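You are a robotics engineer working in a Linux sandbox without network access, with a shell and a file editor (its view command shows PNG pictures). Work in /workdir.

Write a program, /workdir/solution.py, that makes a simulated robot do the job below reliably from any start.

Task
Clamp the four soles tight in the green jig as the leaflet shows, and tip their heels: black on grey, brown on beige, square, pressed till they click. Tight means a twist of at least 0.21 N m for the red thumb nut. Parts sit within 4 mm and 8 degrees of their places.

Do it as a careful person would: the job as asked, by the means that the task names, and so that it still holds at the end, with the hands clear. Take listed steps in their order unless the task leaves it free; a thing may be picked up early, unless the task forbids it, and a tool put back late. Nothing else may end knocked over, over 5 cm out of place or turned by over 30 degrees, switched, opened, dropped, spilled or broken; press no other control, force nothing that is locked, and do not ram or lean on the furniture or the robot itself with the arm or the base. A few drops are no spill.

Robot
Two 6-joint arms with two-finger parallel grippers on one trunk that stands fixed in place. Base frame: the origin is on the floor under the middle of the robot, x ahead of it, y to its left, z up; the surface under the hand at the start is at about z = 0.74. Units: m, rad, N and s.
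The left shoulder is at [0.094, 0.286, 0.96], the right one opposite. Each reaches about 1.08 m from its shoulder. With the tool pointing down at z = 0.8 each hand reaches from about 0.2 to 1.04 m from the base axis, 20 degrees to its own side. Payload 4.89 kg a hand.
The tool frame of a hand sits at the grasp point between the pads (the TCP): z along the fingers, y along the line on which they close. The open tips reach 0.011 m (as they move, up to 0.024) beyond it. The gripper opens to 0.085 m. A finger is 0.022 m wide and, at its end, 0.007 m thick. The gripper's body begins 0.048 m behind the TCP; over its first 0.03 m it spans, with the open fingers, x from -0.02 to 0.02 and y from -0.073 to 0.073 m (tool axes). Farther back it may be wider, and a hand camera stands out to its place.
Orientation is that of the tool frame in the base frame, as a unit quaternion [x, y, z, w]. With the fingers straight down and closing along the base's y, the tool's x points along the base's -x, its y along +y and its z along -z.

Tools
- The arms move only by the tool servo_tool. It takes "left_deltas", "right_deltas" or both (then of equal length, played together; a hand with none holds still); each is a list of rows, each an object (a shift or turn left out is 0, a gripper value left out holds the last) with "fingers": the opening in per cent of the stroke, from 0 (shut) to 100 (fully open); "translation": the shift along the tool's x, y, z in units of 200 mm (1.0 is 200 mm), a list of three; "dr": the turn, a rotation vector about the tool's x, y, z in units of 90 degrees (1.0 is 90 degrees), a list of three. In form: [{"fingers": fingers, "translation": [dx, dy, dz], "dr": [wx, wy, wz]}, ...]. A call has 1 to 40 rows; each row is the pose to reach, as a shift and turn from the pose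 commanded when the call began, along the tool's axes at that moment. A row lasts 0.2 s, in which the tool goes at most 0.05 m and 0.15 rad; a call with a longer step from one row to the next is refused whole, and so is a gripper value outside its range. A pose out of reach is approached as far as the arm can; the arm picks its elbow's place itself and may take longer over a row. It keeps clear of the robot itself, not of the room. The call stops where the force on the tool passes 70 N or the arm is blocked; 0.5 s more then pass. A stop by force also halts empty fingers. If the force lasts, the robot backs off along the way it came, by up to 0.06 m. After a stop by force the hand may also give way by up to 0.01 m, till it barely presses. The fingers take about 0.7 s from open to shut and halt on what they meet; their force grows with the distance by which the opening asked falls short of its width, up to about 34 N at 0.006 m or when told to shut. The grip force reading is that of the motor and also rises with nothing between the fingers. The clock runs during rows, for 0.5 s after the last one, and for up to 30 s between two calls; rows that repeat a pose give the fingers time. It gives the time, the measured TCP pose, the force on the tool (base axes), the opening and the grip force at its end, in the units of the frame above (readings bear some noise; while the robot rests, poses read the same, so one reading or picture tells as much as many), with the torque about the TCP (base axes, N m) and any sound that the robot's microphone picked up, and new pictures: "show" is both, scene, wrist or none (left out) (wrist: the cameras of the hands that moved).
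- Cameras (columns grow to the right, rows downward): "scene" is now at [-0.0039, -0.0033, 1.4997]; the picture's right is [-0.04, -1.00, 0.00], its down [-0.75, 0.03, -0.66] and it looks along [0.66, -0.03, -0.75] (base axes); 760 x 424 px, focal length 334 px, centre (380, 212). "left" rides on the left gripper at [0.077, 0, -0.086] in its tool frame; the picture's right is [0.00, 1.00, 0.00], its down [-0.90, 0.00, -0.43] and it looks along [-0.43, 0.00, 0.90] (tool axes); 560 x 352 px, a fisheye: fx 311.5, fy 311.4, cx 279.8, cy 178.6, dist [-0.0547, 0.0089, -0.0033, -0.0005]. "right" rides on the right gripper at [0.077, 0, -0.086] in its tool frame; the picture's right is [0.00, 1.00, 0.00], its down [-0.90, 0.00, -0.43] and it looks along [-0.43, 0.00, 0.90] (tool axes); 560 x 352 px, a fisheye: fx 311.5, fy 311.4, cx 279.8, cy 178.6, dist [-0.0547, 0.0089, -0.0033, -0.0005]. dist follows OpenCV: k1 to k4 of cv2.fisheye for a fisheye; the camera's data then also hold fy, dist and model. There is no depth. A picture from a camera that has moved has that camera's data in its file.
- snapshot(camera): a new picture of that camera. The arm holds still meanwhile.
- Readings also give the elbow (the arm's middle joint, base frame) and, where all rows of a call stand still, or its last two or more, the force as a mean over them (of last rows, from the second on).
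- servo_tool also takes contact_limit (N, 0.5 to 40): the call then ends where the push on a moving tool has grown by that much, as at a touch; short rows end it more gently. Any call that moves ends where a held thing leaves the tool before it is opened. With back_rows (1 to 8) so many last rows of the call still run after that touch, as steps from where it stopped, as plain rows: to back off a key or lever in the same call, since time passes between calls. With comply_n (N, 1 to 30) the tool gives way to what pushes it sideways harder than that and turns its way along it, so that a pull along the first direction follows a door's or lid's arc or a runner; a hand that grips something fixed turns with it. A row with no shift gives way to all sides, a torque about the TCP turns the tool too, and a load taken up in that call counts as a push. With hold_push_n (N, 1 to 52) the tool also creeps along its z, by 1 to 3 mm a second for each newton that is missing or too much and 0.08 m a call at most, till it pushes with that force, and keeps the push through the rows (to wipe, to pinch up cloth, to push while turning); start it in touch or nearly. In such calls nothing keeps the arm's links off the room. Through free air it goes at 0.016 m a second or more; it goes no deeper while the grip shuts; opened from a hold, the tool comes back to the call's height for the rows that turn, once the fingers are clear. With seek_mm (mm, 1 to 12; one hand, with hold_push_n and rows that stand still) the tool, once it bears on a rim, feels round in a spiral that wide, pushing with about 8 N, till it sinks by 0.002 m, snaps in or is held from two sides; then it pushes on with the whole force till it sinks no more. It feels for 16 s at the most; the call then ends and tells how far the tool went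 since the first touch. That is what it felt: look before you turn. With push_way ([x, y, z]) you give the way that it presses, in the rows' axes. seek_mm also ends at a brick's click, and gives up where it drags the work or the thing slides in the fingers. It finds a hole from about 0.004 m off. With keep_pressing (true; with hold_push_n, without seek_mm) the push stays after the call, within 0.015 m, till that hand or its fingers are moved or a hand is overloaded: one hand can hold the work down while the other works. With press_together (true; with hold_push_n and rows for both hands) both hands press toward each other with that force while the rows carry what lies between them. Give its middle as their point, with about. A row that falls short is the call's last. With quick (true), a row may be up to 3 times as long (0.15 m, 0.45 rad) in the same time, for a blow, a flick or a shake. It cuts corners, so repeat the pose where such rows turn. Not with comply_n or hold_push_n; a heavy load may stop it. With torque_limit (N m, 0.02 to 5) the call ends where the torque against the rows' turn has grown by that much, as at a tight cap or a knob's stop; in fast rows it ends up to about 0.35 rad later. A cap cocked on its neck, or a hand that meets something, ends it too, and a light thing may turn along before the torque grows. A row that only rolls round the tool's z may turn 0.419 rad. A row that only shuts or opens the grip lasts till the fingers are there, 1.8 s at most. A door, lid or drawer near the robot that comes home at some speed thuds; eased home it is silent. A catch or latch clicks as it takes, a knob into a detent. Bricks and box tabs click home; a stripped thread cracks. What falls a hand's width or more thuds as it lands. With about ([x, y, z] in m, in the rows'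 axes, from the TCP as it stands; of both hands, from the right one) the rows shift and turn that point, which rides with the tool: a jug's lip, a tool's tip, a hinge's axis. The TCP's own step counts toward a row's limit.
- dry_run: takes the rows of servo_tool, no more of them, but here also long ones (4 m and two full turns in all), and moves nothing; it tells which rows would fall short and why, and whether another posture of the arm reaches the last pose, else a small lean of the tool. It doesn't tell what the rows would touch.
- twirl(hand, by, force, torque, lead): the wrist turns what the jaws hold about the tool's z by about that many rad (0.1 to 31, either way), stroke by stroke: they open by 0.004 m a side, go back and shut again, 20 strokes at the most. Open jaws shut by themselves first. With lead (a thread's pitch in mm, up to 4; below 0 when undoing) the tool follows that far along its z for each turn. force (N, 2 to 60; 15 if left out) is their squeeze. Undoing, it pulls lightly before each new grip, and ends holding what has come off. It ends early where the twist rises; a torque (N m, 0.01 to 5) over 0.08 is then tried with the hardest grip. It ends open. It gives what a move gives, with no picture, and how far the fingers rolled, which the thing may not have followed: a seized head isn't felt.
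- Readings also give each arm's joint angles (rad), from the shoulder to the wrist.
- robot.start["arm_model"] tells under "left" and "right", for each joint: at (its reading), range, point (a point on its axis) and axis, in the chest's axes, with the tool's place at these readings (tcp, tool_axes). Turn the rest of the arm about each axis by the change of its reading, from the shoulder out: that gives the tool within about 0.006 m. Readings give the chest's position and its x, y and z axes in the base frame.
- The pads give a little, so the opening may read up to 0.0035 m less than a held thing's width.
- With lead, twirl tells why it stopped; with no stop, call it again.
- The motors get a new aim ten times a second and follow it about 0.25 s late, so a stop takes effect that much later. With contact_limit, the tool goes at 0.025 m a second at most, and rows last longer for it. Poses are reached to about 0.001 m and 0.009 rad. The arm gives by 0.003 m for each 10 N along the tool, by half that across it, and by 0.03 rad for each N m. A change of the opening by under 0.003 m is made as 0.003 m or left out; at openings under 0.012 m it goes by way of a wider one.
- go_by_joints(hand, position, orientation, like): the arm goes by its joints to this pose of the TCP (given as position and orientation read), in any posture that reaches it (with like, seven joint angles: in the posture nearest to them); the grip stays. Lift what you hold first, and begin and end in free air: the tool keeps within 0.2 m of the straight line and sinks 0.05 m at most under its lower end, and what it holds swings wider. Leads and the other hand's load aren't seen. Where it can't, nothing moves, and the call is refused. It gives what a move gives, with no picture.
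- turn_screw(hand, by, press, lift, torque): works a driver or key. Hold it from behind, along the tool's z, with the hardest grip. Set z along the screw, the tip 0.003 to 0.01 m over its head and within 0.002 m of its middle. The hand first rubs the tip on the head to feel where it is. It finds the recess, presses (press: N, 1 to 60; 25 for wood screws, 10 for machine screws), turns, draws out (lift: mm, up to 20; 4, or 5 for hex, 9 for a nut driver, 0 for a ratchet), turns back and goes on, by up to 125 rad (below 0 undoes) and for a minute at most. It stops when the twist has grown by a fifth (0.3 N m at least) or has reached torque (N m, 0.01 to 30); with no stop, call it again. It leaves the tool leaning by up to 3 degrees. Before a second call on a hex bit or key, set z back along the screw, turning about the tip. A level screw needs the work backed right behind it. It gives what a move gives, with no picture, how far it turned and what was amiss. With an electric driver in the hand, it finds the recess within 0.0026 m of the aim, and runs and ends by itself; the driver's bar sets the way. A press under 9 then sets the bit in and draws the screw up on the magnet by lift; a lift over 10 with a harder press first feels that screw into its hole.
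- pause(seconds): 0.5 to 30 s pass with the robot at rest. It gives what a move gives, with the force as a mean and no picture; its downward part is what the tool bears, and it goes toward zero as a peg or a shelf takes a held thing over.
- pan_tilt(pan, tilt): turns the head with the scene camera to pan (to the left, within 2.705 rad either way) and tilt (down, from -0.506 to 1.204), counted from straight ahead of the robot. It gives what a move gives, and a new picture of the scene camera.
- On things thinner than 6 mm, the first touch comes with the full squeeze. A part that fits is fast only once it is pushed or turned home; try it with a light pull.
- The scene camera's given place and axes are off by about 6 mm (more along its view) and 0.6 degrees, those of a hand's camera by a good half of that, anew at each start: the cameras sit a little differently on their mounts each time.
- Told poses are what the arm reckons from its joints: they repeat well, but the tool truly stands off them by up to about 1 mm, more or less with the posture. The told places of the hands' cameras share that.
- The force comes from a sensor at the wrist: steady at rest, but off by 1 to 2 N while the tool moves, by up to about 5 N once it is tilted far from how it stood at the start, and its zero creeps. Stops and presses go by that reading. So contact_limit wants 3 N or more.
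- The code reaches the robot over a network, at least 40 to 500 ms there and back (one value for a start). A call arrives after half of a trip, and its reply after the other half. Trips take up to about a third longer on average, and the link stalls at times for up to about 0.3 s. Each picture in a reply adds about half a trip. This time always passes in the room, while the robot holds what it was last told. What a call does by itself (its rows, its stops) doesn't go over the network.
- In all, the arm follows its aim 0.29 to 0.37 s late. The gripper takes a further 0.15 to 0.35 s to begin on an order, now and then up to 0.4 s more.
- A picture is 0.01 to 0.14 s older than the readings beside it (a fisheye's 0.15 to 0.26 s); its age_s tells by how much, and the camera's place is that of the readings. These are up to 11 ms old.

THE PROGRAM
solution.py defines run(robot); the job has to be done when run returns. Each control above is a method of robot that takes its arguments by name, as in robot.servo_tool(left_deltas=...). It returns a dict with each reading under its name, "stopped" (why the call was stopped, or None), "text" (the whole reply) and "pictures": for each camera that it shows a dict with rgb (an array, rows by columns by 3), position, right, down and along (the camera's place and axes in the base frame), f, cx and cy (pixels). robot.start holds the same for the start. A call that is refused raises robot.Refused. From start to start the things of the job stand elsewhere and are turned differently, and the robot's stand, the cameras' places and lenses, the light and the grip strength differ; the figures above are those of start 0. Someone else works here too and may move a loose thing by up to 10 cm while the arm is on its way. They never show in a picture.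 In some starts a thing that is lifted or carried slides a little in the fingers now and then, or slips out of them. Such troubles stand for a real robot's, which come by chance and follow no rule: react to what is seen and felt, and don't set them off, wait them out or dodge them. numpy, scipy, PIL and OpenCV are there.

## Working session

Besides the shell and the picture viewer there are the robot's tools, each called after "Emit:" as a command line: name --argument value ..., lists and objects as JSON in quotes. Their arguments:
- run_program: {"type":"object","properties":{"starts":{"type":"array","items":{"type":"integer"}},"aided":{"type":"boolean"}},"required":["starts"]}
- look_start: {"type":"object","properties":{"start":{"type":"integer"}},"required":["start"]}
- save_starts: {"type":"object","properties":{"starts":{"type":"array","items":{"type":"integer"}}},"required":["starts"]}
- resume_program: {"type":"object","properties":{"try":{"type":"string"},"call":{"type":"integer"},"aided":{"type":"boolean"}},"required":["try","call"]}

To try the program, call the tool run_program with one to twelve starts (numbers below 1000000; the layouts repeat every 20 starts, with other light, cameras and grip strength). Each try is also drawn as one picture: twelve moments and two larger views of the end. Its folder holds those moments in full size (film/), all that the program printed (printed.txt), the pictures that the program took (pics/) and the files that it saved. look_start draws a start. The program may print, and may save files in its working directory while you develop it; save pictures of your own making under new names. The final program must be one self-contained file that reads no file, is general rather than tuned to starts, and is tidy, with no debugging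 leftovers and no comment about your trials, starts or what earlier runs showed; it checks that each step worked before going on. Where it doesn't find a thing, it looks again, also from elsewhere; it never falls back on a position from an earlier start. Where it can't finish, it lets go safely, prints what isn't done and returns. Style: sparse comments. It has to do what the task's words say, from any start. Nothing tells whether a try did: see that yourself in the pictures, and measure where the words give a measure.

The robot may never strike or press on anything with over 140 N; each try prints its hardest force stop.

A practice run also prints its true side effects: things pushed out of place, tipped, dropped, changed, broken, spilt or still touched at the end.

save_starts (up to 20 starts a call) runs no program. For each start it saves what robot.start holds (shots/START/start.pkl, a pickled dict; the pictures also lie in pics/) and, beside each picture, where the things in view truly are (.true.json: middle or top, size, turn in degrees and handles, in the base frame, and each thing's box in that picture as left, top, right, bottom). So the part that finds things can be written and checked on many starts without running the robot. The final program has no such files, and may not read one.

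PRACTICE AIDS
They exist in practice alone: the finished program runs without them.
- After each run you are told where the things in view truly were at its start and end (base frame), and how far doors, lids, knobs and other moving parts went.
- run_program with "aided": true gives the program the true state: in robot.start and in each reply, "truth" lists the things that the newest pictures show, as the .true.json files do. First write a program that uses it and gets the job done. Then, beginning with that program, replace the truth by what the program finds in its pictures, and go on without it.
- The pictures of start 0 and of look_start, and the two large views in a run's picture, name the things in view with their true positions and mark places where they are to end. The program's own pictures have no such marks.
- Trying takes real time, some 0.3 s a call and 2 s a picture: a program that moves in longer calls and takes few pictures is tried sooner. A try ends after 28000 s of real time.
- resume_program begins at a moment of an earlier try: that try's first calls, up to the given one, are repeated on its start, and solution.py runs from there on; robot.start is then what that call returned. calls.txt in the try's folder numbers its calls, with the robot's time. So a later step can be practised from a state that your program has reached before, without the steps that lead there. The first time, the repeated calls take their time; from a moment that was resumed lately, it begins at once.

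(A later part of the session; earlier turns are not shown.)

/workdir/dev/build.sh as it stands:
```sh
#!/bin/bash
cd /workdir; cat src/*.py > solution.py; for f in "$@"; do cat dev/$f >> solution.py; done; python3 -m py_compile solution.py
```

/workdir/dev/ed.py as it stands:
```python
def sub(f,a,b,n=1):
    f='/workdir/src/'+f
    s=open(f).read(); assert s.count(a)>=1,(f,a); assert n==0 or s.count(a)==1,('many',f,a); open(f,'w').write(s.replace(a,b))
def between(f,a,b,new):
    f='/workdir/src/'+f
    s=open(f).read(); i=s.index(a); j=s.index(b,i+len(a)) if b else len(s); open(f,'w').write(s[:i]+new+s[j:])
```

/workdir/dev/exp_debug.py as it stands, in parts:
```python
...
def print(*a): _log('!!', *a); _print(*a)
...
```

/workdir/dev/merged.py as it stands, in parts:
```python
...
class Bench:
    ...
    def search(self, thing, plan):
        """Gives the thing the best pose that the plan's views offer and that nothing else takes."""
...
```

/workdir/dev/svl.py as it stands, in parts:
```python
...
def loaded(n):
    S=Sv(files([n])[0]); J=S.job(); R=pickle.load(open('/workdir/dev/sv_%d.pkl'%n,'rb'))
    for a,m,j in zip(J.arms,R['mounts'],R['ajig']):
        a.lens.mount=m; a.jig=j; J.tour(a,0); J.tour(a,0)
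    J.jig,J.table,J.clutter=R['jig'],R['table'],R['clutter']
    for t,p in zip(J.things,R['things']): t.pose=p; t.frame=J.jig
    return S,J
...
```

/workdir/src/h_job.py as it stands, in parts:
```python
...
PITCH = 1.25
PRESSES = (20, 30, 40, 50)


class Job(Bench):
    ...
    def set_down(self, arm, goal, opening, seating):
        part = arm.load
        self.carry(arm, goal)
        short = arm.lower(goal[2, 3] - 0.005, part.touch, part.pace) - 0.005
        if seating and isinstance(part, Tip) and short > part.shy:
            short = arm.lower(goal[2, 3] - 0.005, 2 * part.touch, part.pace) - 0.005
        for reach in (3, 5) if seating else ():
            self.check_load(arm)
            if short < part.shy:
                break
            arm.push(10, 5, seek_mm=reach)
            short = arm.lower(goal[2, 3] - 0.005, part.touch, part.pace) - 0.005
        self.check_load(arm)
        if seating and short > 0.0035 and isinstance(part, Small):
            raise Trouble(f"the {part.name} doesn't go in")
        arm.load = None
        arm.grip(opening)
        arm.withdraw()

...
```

View /workdir/runs/048_start614/film.png

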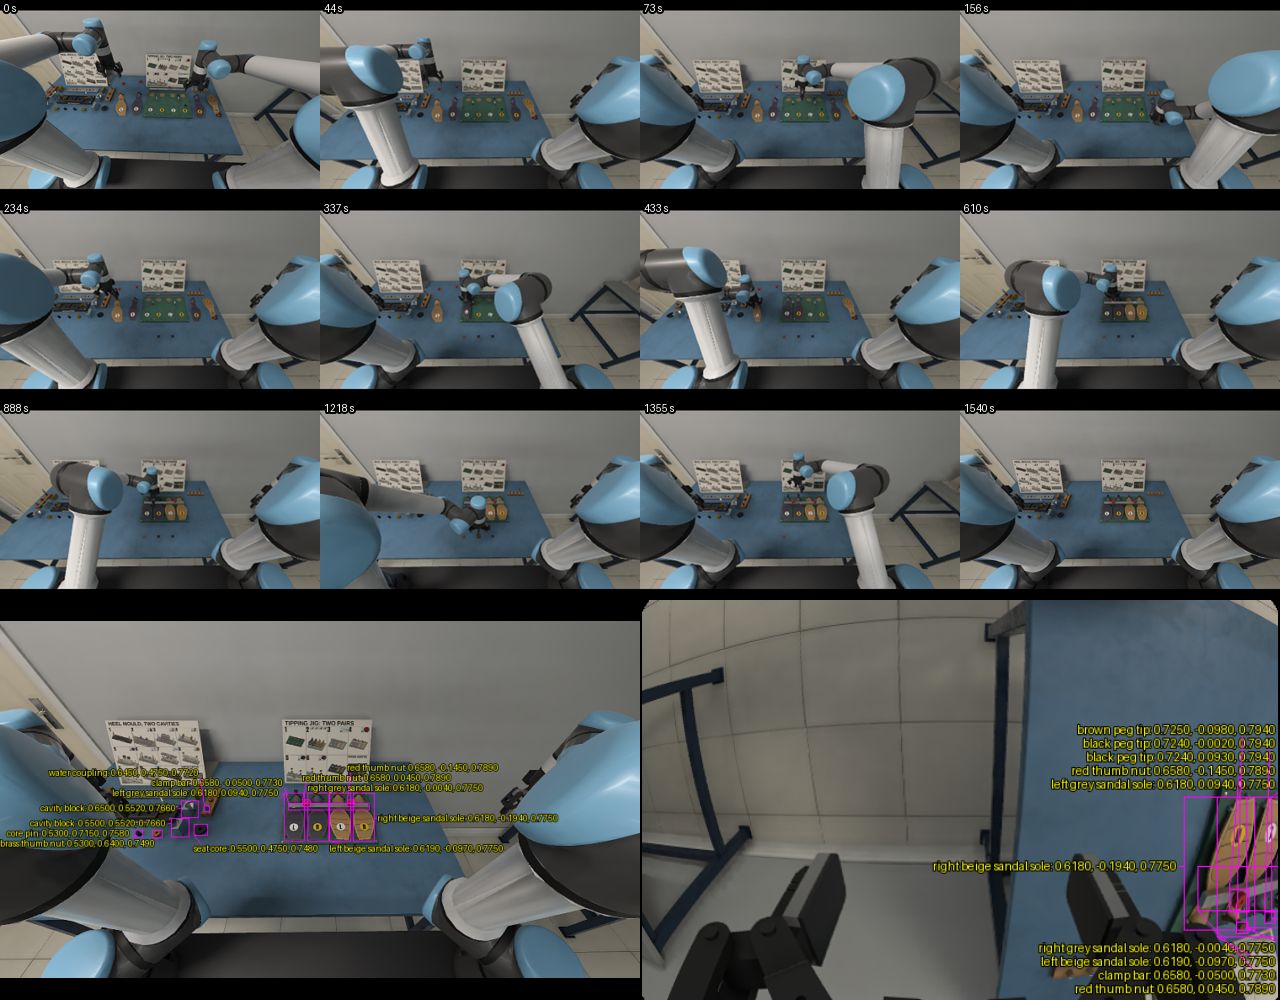

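```bash
cd /workdir; sed -n 27,40p runs/048_start612/log.txt | cut -c1-330; python3 - <<'E'
import glob,re,numpy as np
R=[]
for f in sorted(glob.glob('runs/0[34]*_start*/log.txt')):
    L=open(f).read().split('\n'); cur=None
    for i,l in enumerate(L):
        m=re.search(r'\] (PUT|PUT_ASIDE|TIGHTEN|PRESS) (.*?) \[',l)
        if m: cur=m.group(2)
        if 'hover off' in l and cur and ('sole' in cur or 'bar' in cur) and "'contact_limit': 5" in L[i+1]:
            z=float(re.findall(r'\[([^\]]*)\] F',L[i+1])[0].split()[2]); F=eval(re.findall(r'F (\[[^\]]*\])',L[i+1])[0])
            R.append(('bar' in cur,z,np.linalg.norm(F),'seek_mm' in L[i+2]))
            if 'seek_mm' in L[i+2]: print(f[5:17],cur,z,F,'|',re.sub(r'.*\] F','F',L[i+2])[:170])
R=np.array(R,float)
for k in (0,1):
    r=R[R[:,0]==k]; print(k,len(r),np.percentile(r[:,1],[0,5,50,95,100]),np.percentile(r[:,2],[0,50,90,99,100]),r[:,3].sum())
E
grep -h -B1 "passed its limit" runs/0[34]*_start*/log.txt | grep "passed its" | sed -e 's/.*servo_tool//' | cut -c1-60,130-260
```

```text
[86 276s] PUT right grey sole [ 0.7186 -0.1116  0.7398] cpu 64
[88 285s]   saw right grey sole q0.98 [ 0.7186 -0.1116  0.74  ] yaw -1 tilt 0.1 moved 0.2  
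[88 285s]   take left [ 0.7476 -0.1136  0.7667] [-0.02  0.    0.  ] 0.078  -> [0.7474 0.1963 0.7786] [ 0. -0.  0.] 0.06 True
[91 293s]   held w 0.0316 off [ 0.4 -0.2  0.7]
[94 304s]   hover off [-0.2  0.1 25.1] w 0.0304 
[95 308s]     servo_tool {'contact_limit': 5} left [0.748  0.1961 0.7837] F [-13.7, 5.0, 37.6] w 0.0296 stopped in row 15 (left hand): touch
[96 311s]     servo_tool {'hold_push_n': 10, 'seek_mm': 3} left [0.745  0.1939 0.7961] F [-1.6, -0.8, 13.7] w 0.0112 the left tool went since the first touch: [-0.0035, -0.0025, 0.0088]|stops so far: 1, the hardest at 80 N|stopped in row 5 (left hand): the force on the tool passed its limit at 80 N (the readings are from after t
[97 312s]     servo_tool {'contact_limit': 5} left [0.7449 0.1941 0.7957] F [-1.6, -0.2, 2.7] w 0.0108 stops so far: 1, the hardest at 80 N|stopped in row 1 (left hand): touch
[98 313s]     servo_tool {} left [0.745  0.1941 0.7957] F [-1.8, -0.3, 2.6] w 0.0108 stops so far: 1, the hardest at 80 N
[98 313s] SEEK right grey sole [0.7155 0.1959 0.7683]
[99 314s]     servo_tool {} left [0.7461 0.1941 0.8258] F [0.7, -0.1, -2.5] w 0.0108 stops so far: 1, the hardest at 80 N
[100 316s]     servo_tool {} left [0.6552 0.2161 0.91  ] F [1.9, -0.4, -0.8] w 0.0852 stops so far: 1, the hardest at 80 N
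[101 320s]     servo_tool {} left [0.6952 0.2156 0.9099] F [0.6, -0.5, -0.4] w 0.0852 stops so far: 1, the hardest at 80 N
[102 326s]     servo_tool {} left [0.6948 0.2159 0.9104] F [0.5, 0.0, -1.1] w 0.0852 stops so far: 1, the hardest at 80 N
030_start500 left beige sole 0.7845 [1.0, 0.2, -0.4] | F [1.4, 0.8, 0.5] w 0.0348 the left tool went since the first touch: [0.0, 0.0042, -0.0037]|stopped in row 5 (left hand): it sank and bears again, or is held from two sid
030_start501 clamp bar 0.8111 [-0.1, -1.8, -3.3] | F [-0.7, -0.3, -2.6] w 0.0241 the left tool went since the first touch: [0.0012, 0.0015, -0.0195]|stopped in row 5 (left hand): it sank and bears again, or is held from t
030_start503 clamp bar 0.8029 [-0.1, 0.9, -3.7] | F [0.6, 10.7, 3.4] w 0.024 the right tool went since the first touch: [0.0012, -0.0004, -0.001]
030_start504 clamp bar 0.8093 [0.9, -0.9, -0.7] | F [1.6, -0.7, -2.1] w 0.0243 the left tool went since the first touch: [0.0009, -0.0001, -0.0137]|stopped in row 5 (left hand): it sank and bears again, or is held from t
030_start505 left beige sole 0.7926 [-0.2, -0.3, -0.6] | F [1.8, -0.8, 1.6] w 0.034 the left tool went since the first touch: [0.0051, 0.0022, -0.0044]|stopped in row 5 (left hand): it sank and bears again, or is held from two 
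030_start505 clamp bar 0.8039 [0.2, -0.6, -1.6] | F [-0.4, 0.0, -1.7] w 0.024 the left tool went since the first touch: [0.0005, 0.0002, -0.0128]|stopped in row 5 (left hand): it sank and bears again, or is held from two
030_start506 clamp bar 0.8023 [-0.7, 0.0, -2.0] | F [-6.0, 10.2, 5.8] w 0.0239 the right tool went since the first touch: [0.0016, -0.0011, -0.0026]
030_start507 left grey sole 0.7847 [-0.2, -0.1, 0.2] | F [-0.4, 0.4, 1.7] w 0.0355 the right tool went since the first touch: [0.0013, 0.0012, -0.0045]|stopped in row 5 (right hand): it sank and bears again, or is held from t
030_start507 left beige sole 0.7844 [-2.7, 0.3, -1.9] | F [1.6, 0.4, 6.9] w 0.036 the left tool went since the first touch: [0.0021, 0.0019, -0.0024]
030_start508 right grey sole 0.7848 [0.3, 0.0, -0.6] | F [0.3, 0.0, 5.8] w 0.0348 the right tool went since the first touch: [0.001, 0.0007, -0.0002]
030_start508 left beige sole 0.7839 [-0.1, -0.1, 0.4] | F [0.1, 0.0, 0.6] w 0.0353 the left tool went since the first touch: [-0.0009, 0.0014, -0.0036]|stopped in row 5 (left hand): it sank and bears again, or is held from two
030_start509 left beige sole 0.7861 [-0.1, 0.4, -0.4] | F [-0.2, -0.3, 0.9] w 0.0356 the left tool went since the first touch: [0.0019, -0.0002, -0.0035]|stopped in row 5 (left hand): it sank and bears again, or is held from t
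030_start509 right beige sole 0.7866 [0.2, 0.1, -0.7] | F [0.0, -0.3, 1.4] w 0.0348 the right tool went since the first touch: [0.0038, 0.0008, -0.0044]|stopped in row 5 (right hand): it sank and bears again, or is held from t
033_start510 clamp bar 0.8156 [0.2, -0.2, -3.2] | F [-0.1, 0.3, -2.4] w 0.0241 the right tool went since the first touch: [0.0008, -0.0004, -0.0222]|stopped in row 5 (right hand): it sank and bears again, or is held from
033_start511 clamp bar 0.817 [-0.3, 0.3, -2.7] | F [-13.9, 4.1, 5.9] w 0.0248 the left tool went since the first touch: [0.0019, 0.0004, -0.0019]
033_start512 right grey sole 0.7843 [-0.2, -0.4, -0.3] | F [0.2, -0.8, 0.1] w 0.0352 the left tool went since the first touch: [-0.0013, 0.0011, 0.0002]|stopped in row 5 (left hand): it sank and bears again, or is held from two
033_start513 clamp bar 0.8004 [0.9, 0.2, -1.7] | F [11.1, 5.7, 3.8] w 0.0243 the left tool went since the first touch: [0.0002, -0.0027, -0.0021]
033_start514 left beige sole 0.7837 [0.2, -0.3, -0.3] | F [-10.6, 4.4, 8.9] w 0.0353 the left tool went since the first touch: [0.0039, 0.0042, -0.0007]
033_start514 right beige sole 0.7864 [-0.8, -0.2, 0.2] | F [0.0, -0.8, 3.4] w 0.0353 the right tool went since the first touch: [0.0021, -0.0004, -0.0037]|stopped in row 5 (right hand): it sank and bears again, or is held from 
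033_start514 clamp bar 0.8147 [-0.3, -1.5, -2.5] | F [0.4, -0.9, -0.9] w 0.0239 the right tool went since the first touch: [0.0008, 0.0006, -0.0094]|stopped in row 5 (right hand): it sank and bears again, or is held from 
033_start515 right grey sole 0.7929 [1.6, 0.1, -1.3] | F [-0.4, 1.5, 1.4] w 0.0351 the right tool went since the first touch: [0.0034, 0.0008, -0.0041]|stopped in row 5 (right hand): it sank and bears again, or is held from t
033_start516 left grey sole 0.7863 [0.0, 0.4, -1.1] | F [3.4, -0.2, 4.5] w 0.0369 the left tool went since the first touch: [0.0034, 0.0018, -0.0003]
033_start516 right grey sole 0.7856 [-0.6, 0.1, 1.2] | F [1.0, -0.7, 2.0] w 0.0372 the right tool went since the first touch: [-0.0007, 0.0001, -0.0046]|stopped in row 5 (right hand): it sank and bears again, or is held from 
033_start516 left beige sole 0.7842 [-0.3, 0.0, -0.6] | F [1.1, 0.0, 1.1] w 0.0372 the left tool went since the first touch: [-0.0017, 0.0023, -0.0041]|stopped in row 5 (left hand): it sank and bears again, or is held from two
033_start518 left grey sole 0.7842 [-0.1, 0.1, -0.3] | F [0.9, -0.6, 0.4] w 0.0377 the left tool went since the first touch: [-0.0008, 0.0031, -0.0043]|stopped in row 5 (left hand): it sank and bears again, or is held from tw
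033_start518 right grey sole 0.7839 [-0.7, -0.1, 1.1] | F [0.7, -0.5, 1.4] w 0.0377 the right tool went since the first touch: [0.0005, -0.0016, -0.0044]|stopped in row 5 (right hand): it sank and bears again, or is held from 
033_start518 clamp bar 0.7997 [0.5, -0.1, -2.1] | F [0.7, 8.9, -3.2] w 0.0239 the right tool went since the first touch: [0.0005, -0.0004, -0.0011]
034_start531 right beige sole 0.7882 [3.1, 0.2, -1.6] | F [1.4, 0.2, 0.2] w 0.0353 the right tool went since the first touch: [0.0018, -0.0007, -0.0037]|stopped in row 5 (right hand): it sank and bears again, or is held from t
034_start532 left beige sole 0.7905 [0.0, -0.1, 0.3] | F [0.7, 0.0, 1.2] w 0.036 the left tool went since the first touch: [-0.001, 0.0026, -0.0042]|stops so far: 1, the hardest at 70 N|stopped in row 5 (left hand): it sank a
034_start532 right beige sole 0.7873 [0.3, -0.5, 0.9] | F [-12.6, -4.4, 9.5] w 0.034 the right tool went since the first touch: [0.0026, 0.0033, -0.0005]|stops so far: 4, the hardest at 70 N
034_start533 left beige sole 0.7842 [-1.1, 0.5, 1.0] | F [0.7, 0.1, 1.4] w 0.0364 the left tool went since the first touch: [-0.0011, 0.0018, -0.0047]|stopped in row 5 (left hand): it sank and bears again, or is held from two
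036_start526 left grey sole 0.789 [0.6, 0.9, -0.2] | F [11.4, -2.6, 7.4] w 0.0361 the right tool went since the first touch: [-0.0004, -0.0081, -0.0002]
037_start525 clamp bar 0.8134 [0.0, 1.0, -3.6] | F [0.3, -0.7, -3.3] w 0.0242 the left tool went since the first touch: [0.0009, 0.0001, -0.0092]|stopped in row 5 (left hand): it sank and bears again, or is held from tw
038_start532 right beige sole 0.7856 [-0.1, 0.2, -0.9] | F [-0.8, -0.1, 8.0] w 0.0353 the right tool went since the first touch: [0.0002, 0.0062, -0.0005]|stops so far: 4, the hardest at 70 N
039_start541 clamp bar 0.8004 [-0.2, -0.4, -2.4] | F [-0.6, 12.1, 6.5] w 0.0239 the left tool went since the first touch: [0.0001, -0.0009, -0.0015]
039_start542 right beige sole 0.7848 [-0.9, 0.0, 1.1] | F [0.7, -0.5, 0.0] w 0.042 the right tool went since the first touch: [-0.0002, -0.0014, -0.0042]|stopped in row 5 (right hand): it sank and bears again, or is held from 
039_start544 left beige sole 0.7828 [0.1, 0.3, 0.6] | F [1.3, 0.4, 0.9] w 0.0364 the left tool went since the first touch: [-0.0012, -0.0002, -0.0043]|stopped in row 5 (left hand): it sank and bears again, or is held from tw
039_start547 clamp bar 0.81 [0.3, 0.5, -3.7] | F [-0.5, 0.0, -1.5] w 0.0239 the right tool went since the first touch: [-0.0004, 0.0014, -0.0141]|stopped in row 5 (right hand): it sank and bears again, or is held from
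039_start548 clamp bar 0.8222 [-0.3, 0.2, -3.3] | F [-1.0, 0.5, -0.6] w 0.0239 the left tool went since the first touch: [0.0007, -0.0002, -0.015]|stopped in row 5 (left hand): it sank and bears again, or is held from tw
039_start549 right beige sole 0.7842 [-0.6, -1.0, 0.6] | F [0.7, -0.8, 2.3] w 0.0369 the right tool went since the first touch: [0.0002, 0.003, -0.005]|stopped in row 5 (right hand): it sank and bears again, or is held from two
039_start549 clamp bar 0.7997 [0.0, 0.0, -1.8] | F [1.4, -0.3, -1.4] w 0.024 the right tool went since the first touch: [0.0003, 0.0006, -0.0008]|stopped in row 5 (right hand): it sank and bears again, or is held from t
039_start554 right beige sole 0.7831 [0.0, -0.5, -0.7] | F [0.5, 0.0, -0.3] w 0.0355 the right tool went since the first touch: [-0.0003, -0.0019, -0.0042]|stopped in row 5 (right hand): it sank and bears again, or is held from
039_start556 right grey sole 0.7871 [-1.0, -0.6, 1.0] | F [-0.5, -2.2, 0.6] w 0.0365 the left tool went since the first touch: [0.0008, -0.0026, -0.0049]|stopped in row 5 (left hand): it sank and bears again, or is held from t
039_start556 left beige sole 0.7848 [0.0, 0.2, 1.1] | F [1.6, -0.3, 0.5] w 0.0355 the left tool went since the first touch: [-0.0011, 0.0019, -0.0043]|stopped in row 5 (left hand): it sank and bears again, or is held from tw
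040_start563 left grey sole 0.7848 [0.8, 0.1, -0.6] | F [0.5, 0.6, 1.3] w 0.0364 the left tool went since the first touch: [-0.0029, 0.0014, -0.0041]|stopped in row 5 (left hand): it sank and bears again, or is held from two
040_start563 right grey sole 0.7842 [-0.9, -0.5, -0.7] | F [-0.3, 1.2, 5.5] w 0.0357 the right tool went since the first touch: [0.004, -0.0015, -0.0003]
040_start563 left beige sole 0.7844 [1.3, -0.1, 0.8] | F [1.1, -0.4, 0.7] w 0.0354 the left tool went since the first touch: [0.0003, 0.0032, -0.0036]|stopped in row 5 (left hand): it sank and bears again, or is held from two
040_start565 right beige sole 0.7846 [-0.3, 0.3, -0.7] | F [-1.7, -1.7, 7.6] w 0.0344 the right tool went since the first touch: [0.0011, -0.003, -0.0005]
040_start565 clamp bar 0.8012 [0.6, -0.6, -1.1] | F [-0.4, -0.2, -0.8] w 0.0239 the left tool went since the first touch: [0.0004, 0.001, -0.0092]|stopped in row 5 (left hand): it sank and bears again, or is held from tw
040_start571 right beige sole 0.7855 [-0.1, 0.1, 0.0] | F [0.4, -0.1, 1.6] w 0.0368 the right tool went since the first touch: [-0.0015, -0.001, -0.0052]|stopped in row 5 (right hand): it sank and bears again, or is held from 
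040_start579 right beige sole 0.7837 [0.3, 0.1, -0.5] | F [-4.9, -1.5, 7.5] w 0.0372 the right tool went since the first touch: [0.0016, 0.0084, -0.0004]
040_start579 clamp bar 0.82 [0.6, -0.3, -4.0] | F [0.6, 0.7, -1.6] w 0.0239 the right tool went since the first touch: [0.0015, 0.0002, -0.0246]|stopped in row 5 (right hand): it sank and bears again, or is held from t
042_start565 clamp bar 0.8021 [0.3, -0.6, -2.9] | F [0.8, -1.4, -2.3] w 0.0239 the left tool went since the first touch: [-0.0003, 0.0006, -0.0007]|stopped in row 5 (left hand): it sank and bears again, or is held from t
042_start571 clamp bar 0.8036 [0.4, -0.4, -3.0] | F [-0.2, 0.3, -1.3] w 0.024 the left tool went since the first touch: [0.0016, -0.0006, -0.0008]|stopped in row 5 (left hand): it sank and bears again, or is held from tw
042_start582 left grey sole 0.7836 [-0.2, 0.3, -1.5] | F [0.8, 0.2, 0.8] w 0.0351 the left tool went since the first touch: [-0.0013, 0.002, 0.0]|stopped in row 5 (left hand): it sank and bears again, or is held from two side
042_start582 clamp bar 0.8006 [-0.5, -0.1, -2.1] | F [-0.1, -0.4, -0.2] w 0.0242 the right tool went since the first touch: [0.0004, -0.0005, -0.0088]|stopped in row 5 (right hand): it sank and bears again, or is held fro
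042_start598 right grey sole 0.785 [-0.8, -0.6, 0.9] | F [0.5, -0.2, 0.6] w 0.0364 the right tool went since the first touch: [-0.0007, -0.001, -0.0043]|stopped in row 5 (right hand): it sank and bears again, or is held from 
042_start598 right beige sole 0.7849 [-0.5, 0.0, 0.2] | F [-0.5, 0.3, 1.5] w 0.0372 the right tool went since the first touch: [0.0001, -0.0001, -0.0051]|stopped in row 5 (right hand): it sank and bears again, or is held from 
044_start587 left grey sole 0.7843 [-1.6, 0.0, 0.3] | F [0.8, -0.1, 0.7] w 0.0356 the left tool went since the first touch: [-0.0007, 0.0011, -0.0043]|stopped in row 5 (left hand): it sank and bears again, or is held from tw
044_start587 right grey sole 0.786 [2.3, -0.2, 0.1] | F [-1.0, -0.5, 1.7] w 0.0348 the right tool went since the first touch: [0.0043, 0.0003, -0.0039]|stopped in row 5 (right hand): it sank and bears again, or is held from 
044_start587 clamp bar 0.8077 [0.8, 0.2, -2.1] | F [-0.6, 0.7, -0.7] w 0.024 the right tool went since the first touch: [-0.0006, 0.0008, -0.0094]|stopped in row 5 (right hand): it sank and bears again, or is held from 
044_start589 right beige sole 0.7845 [-0.1, 0.3, 0.5] | F [-0.7, 0.2, 2.0] w 0.0363 the right tool went since the first touch: [0.0027, 0.0022, -0.0052]|stopped in row 5 (right hand): it sank and bears again, or is held from t
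044_start593 right grey sole 0.787 [-0.5, -0.8, -0.2] | F [0.2, -0.5, 1.4] w 0.0367 the left tool went since the first touch: [-0.001, 0.0014, -0.0047]|stopped in row 5 (left hand): it sank and bears again, or is held from two
044_start593 left beige sole 0.7856 [-0.4, 0.7, 0.9] | F [0.5, 0.3, 0.7] w 0.0364 the left tool went since the first touch: [-0.0012, 0.0029, -0.005]|stopped in row 5 (left hand): it sank and bears again, or is held from two 
044_start593 clamp bar 0.8144 [0.0, 0.3, -1.7] | F [-0.8, 0.5, -2.3] w 0.0239 the left tool went since the first touch: [0.0003, -0.0001, -0.0144]|stopped in row 5 (left hand): it sank and bears again, or is held from t
044_start595 right beige sole 0.7848 [0.5, 0.1, 0.7] | F [2.1, 0.3, 1.6] w 0.0359 the right tool went since the first touch: [0.0006, -0.0036, -0.0032]|stopped in row 5 (right hand): it sank and bears again, or is held from t
044_start595 clamp bar 0.7997 [0.9, 0.0, -3.0] | F [-1.6, 10.4, 3.4] w 0.0239 the right tool went since the first touch: [0.0017, 0.0002, -0.002]
047_start602 left beige sole 0.792 [-0.6, 0.5, -1.5] | F [-1.9, -0.1, 1.0] w 0.0344 the left tool went since the first touch: [0.0035, -0.0002, -0.0046]|stopped in row 5 (left hand): it sank and bears again, or is held from t
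047_start602 clamp bar 0.8053 [-0.2, -0.4, -1.7] | F [-0.6, -0.6, -1.7] w 0.0239 the right tool went since the first touch: [0.0002, 0.0004, -0.0129]|stopped in row 5 (right hand): it sank and bears again, or is held from
047_start605 left grey sole 0.7861 [-0.4, -0.3, -0.5] | F [1.2, -0.6, 0.1] w 0.0357 the left tool went since the first touch: [-0.0016, 0.0008, -0.0046]|stopped in row 5 (left hand): it sank and bears again, or is held from tw
047_start605 clamp bar 0.805 [1.0, 0.2, -2.9] | F [-0.2, 0.8, -1.3] w 0.0239 the left tool went since the first touch: [0.0007, -0.0006, -0.0131]|stopped in row 5 (left hand): it sank and bears again, or is held from t
047_start606 clamp bar 0.8029 [0.2, 0.0, -3.0] | F [2.3, 1.6, 3.9] w 0.024 the left tool went since the first touch: [-0.0007, -0.002, -0.0017]
047_start607 right beige sole 0.7837 [-0.3, 0.0, -0.1] | F [1.3, 0.1, 1.1] w 0.0365 the right tool went since the first touch: [-0.0007, -0.0009, -0.0048]|stopped in row 5 (right hand): it sank and bears again, or is held from 
047_start607 clamp bar 0.8031 [0.3, -0.1, -3.3] | F [-0.3, 0.1, -1.2] w 0.0239 the right tool went since the first touch: [0.0012, -0.0003, -0.0002]|stopped in row 5 (right hand): it sank and bears again, or is held from
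047_start608 clamp bar 0.803 [1.1, -0.3, -3.3] | F [-3.6, 8.0, 5.1] w 0.0239 the left tool went since the first touch: [0.0016, -0.0014, -0.001]
048_start610 right beige sole 0.7843 [-0.1, 0.4, -0.7] | F [1.0, 0.5, -0.5] w 0.0364 the right tool went since the first touch: [-0.0012, -0.0004, -0.0047]|stopped in row 5 (right hand): it sank and bears again, or is held from
048_start611 left beige sole 0.7843 [-1.8, 0.1, 1.0] | F [-0.7, -0.3, 0.6] w 0.0361 the left tool went since the first touch: [-0.0009, 0.0035, -0.0048]|stopped in row 5 (left hand): it sank and bears again, or is held from t
048_start611 right beige sole 0.7864 [-0.9, -0.8, -0.5] | F [-9.2, 4.3, 7.5] w 0.0356 the right tool went since the first touch: [0.0028, 0.0075, -0.0001]
048_start611 clamp bar 0.8053 [0.0, 1.1, -2.4] | F [0.1, -0.1, 1.1] w 0.0241 the left tool went since the first touch: [0.0006, -0.0007, -0.0057]|stopped in row 5 (left hand): it sank and bears again, or is held from tw
048_start612 right grey sole 0.7837 [-13.7, 5.0, 37.6] | F [-1.6, -0.8, 13.7] w 0.0112 the left tool went since the first touch: [-0.0035, -0.0025, 0.0088]|stops so far: 1, the hardest at 80 N|stopped in row 5 (left hand): the 
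048_start612 right beige sole 0.7887 [0.0, -1.0, -0.9] | F [-0.2, -2.2, 0.7] w 0.0356 the right tool went since the first touch: [0.0018, -0.0012, -0.0034]|stops so far: 1, the hardest at 80 N|stopped in row 5 (right hand): it 
048_start613 right beige sole 0.7851 [-0.5, 0.0, 0.4] | F [-0.6, -0.5, 1.6] w 0.0367 the right tool went since the first touch: [0.0015, -0.0028, -0.0053]|stopped in row 5 (right hand): it sank and bears again, or is held from
048_start615 clamp bar 0.8 [0.7, 0.0, -2.0] | F [0.5, -0.9, -1.2] w 0.024 the right tool went since the first touch: [0.0, -0.0011, -0.0088]|stopped in row 5 (right hand): it sank and bears again, or is held from two
048_start616 left grey sole 0.7866 [2.7, 0.6, 1.0] | F [-0.2, 1.3, 0.1] w 0.0343 the left tool went since the first touch: [0.0025, -0.0012, -0.0037]|stopped in row 5 (left hand): it sank and bears again, or is held from tw
048_start616 clamp bar 0.8279 [-0.2, 0.7, -3.3] | F [-0.3, -0.8, -1.3] w 0.024 the right tool went since the first touch: [0.0009, -0.0009, -0.0232]|stopped in row 5 (right hand): it sank and bears again, or is held from
048_start617 left grey sole 0.7842 [-0.3, -0.3, -0.2] | F [0.5, -0.9, 7.4] w 0.0357 the left tool went since the first touch: [0.0013, 0.0, -0.0004]
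048_start617 right grey sole 0.7845 [-0.8, -0.6, -1.2] | F [1.6, 0.7, 8.5] w 0.0353 the right tool went since the first touch: [-0.0004, -0.0001, -0.0001]
048_start617 right beige sole 0.7838 [-0.8, -0.8, -1.1] | F [-0.7, -1.1, 0.2] w 0.036 the right tool went since the first touch: [-0.001, -0.0004, -0.0029]|stopped in row 5 (right hand): it sank and bears again, or is held from 
048_start617 clamp bar 0.8045 [0.8, -0.4, -3.2] | F [-0.2, -1.1, -1.9] w 0.0241 the left tool went since the first touch: [0.0015, -0.0001, -0.0003]|stopped in row 5 (left hand): it sank and bears again, or is held from 
048_start618 left beige sole 0.7844 [-1.0, -0.4, 0.9] | F [0.7, -1.3, 0.1] w 0.036 the left tool went since the first touch: [-0.0015, 0.0023, -0.0042]|stopped in row 5 (left hand): it sank and bears again, or is held from two
048_start619 left beige sole 0.7842 [-0.3, 0.5, -0.4] | F [0.3, 5.3, 5.2] w 0.0344 the left tool went since the first touch: [0.0046, 0.0033, -0.0007]
048_start624 clamp bar 0.8186 [0.9, -0.8, -2.9] | F [-0.1, -0.1, -2.1] w 0.0241 the left tool went since the first touch: [0.0001, 0.0011, -0.0198]|stopped in row 5 (left hand): it sank and bears again, or is held from t
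0 308 [0.7678  0.7796  0.7803  0.78653 0.7965 ] [ 0.14142136  1.04880885  1.82565014  5.27069598 40.32926977] 59.0
1 94 [0.7649  0.76609 0.79215 0.81609 0.8279 ] [0.83066239 2.302136   3.45779735 4.61124782 4.78957201] 33.0
 {'hold_push_n': 30} left [0.7238 0.2419 0.8265] F [-0.7, 0.d in row 4 (left hand): the force on the tool passed its limit at 70 N (the readings are from after the stop)
 {} left [0.7455 0.3573 0.7895] F [2.1, -2.7, 3.7] w 0.0184 e force on the tool passed its limit at 70 N (the readings are from after the stop)
 {} right [ 0.7306 -0.0112  0.7883] F [1.4, 0.4, 1.1] w 0.03: the force on the tool passed its limit at 70 N (the readings are from after the stop)
 {} right [ 0.7305 -0.0112  0.7877] F [1.0, -0.1, 1.2] w 0.0): the force on the tool passed its limit at 70 N (the readings are from after the stop)
 {} right [ 0.7303 -0.0107  0.7878] F [1.2, 0.2, 0.8] w 0.03: the force on the tool passed its limit at 70 N (the readings are from after the stop)
 {} left [ 0.3923 -0.1031  0.7686] F [1.1, -1.5, 2.9] w 0.01the hardest at 78 N|stopped in row 17 (left hand): the force on the tool passed its limit at 78 N (the readings are from after the 
 {} left [0.8037 0.0411 0.804 ] F [-0.5, -0.3, 0.0] w 0.0184the force on the tool passed its limit at 82 N (the readings are from after the stop)
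 {} left [0.7839 0.7586 0.8605] F [1.8, -3.7, 2.9] w 0.0861 he force on the tool passed its limit at 78 N (the readings are from after the stop)
 {'hold_push_n': 30} left [0.7253 0.1473 0.8267] F [-0.4, 0.d in row 3 (left hand): the force on the tool passed its limit at 70 N (the readings are from after the stop)
 {'hold_push_n': 10, 'seek_mm': 3} left [0.745  0.1939 0.796ouch: [-0.0035, -0.0025, 0.0088]|stops so far: 1, the hardest at 80 N|stopped in row 5 (left hand): the force on the tool passed it
```

```bash
cd /workdir; python3 - <<'E'
import sys; sys.path.insert(0,'/workdir/dev')
from ed import *
sub('h_job.py','''            if short < part.shy:
                break
''','''            if short < part.shy or np.linalg.norm(arm.force) > JAMMED:
                break
''')
sub('h_job.py','''PRESSES = (20, 30, 40, 50)
''','''PRESSES = (20, 30, 40, 50)
JAMMED = 15
''')
E
cp -r src bak/src_049; dev/build.sh; grep -c "_log\|pickle\|truth" solution.py; tail -22 solution.py; python3 - <<'E'
import ast,re
s=open('/workdir/solution.py').read(); t=ast.parse(s)
names=[n.name for n in ast.walk(t) if isinstance(n,(ast.FunctionDef,ast.ClassDef))]+[x.id for n in t.body if isinstance(n,ast.Assign) for x in n.targets if isinstance(x,ast.Name)]
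print([n for n in set(names) if len(re.findall(r'\b%s\b'%n,s))<2])
E
```

```text
0
            if tip.sits() and self.tries[self.press, tip] % 2 == 0:
                self.put_aside(tip)
            raise Trouble(f"the {tip.name} didn't click")
        tip.fast = True

    def finish(self):
        self.let_go()
        for arm in sorted(self.arms, key=lambda arm: arm.parked):
            try:
                self.park(arm)
            except Trouble as trouble:
                print(f"Drawing back: {trouble}.")
        undone = dict.fromkeys(name for name, _, _ in self.steps())
        print("Not done: " + "; ".join(undone) + "." if undone else "The soles are clamped and the heels are tipped.")


def run(robot):
    job = Job(robot)
    try:
        job.work()
    finally:
        job.finish()
[]
```

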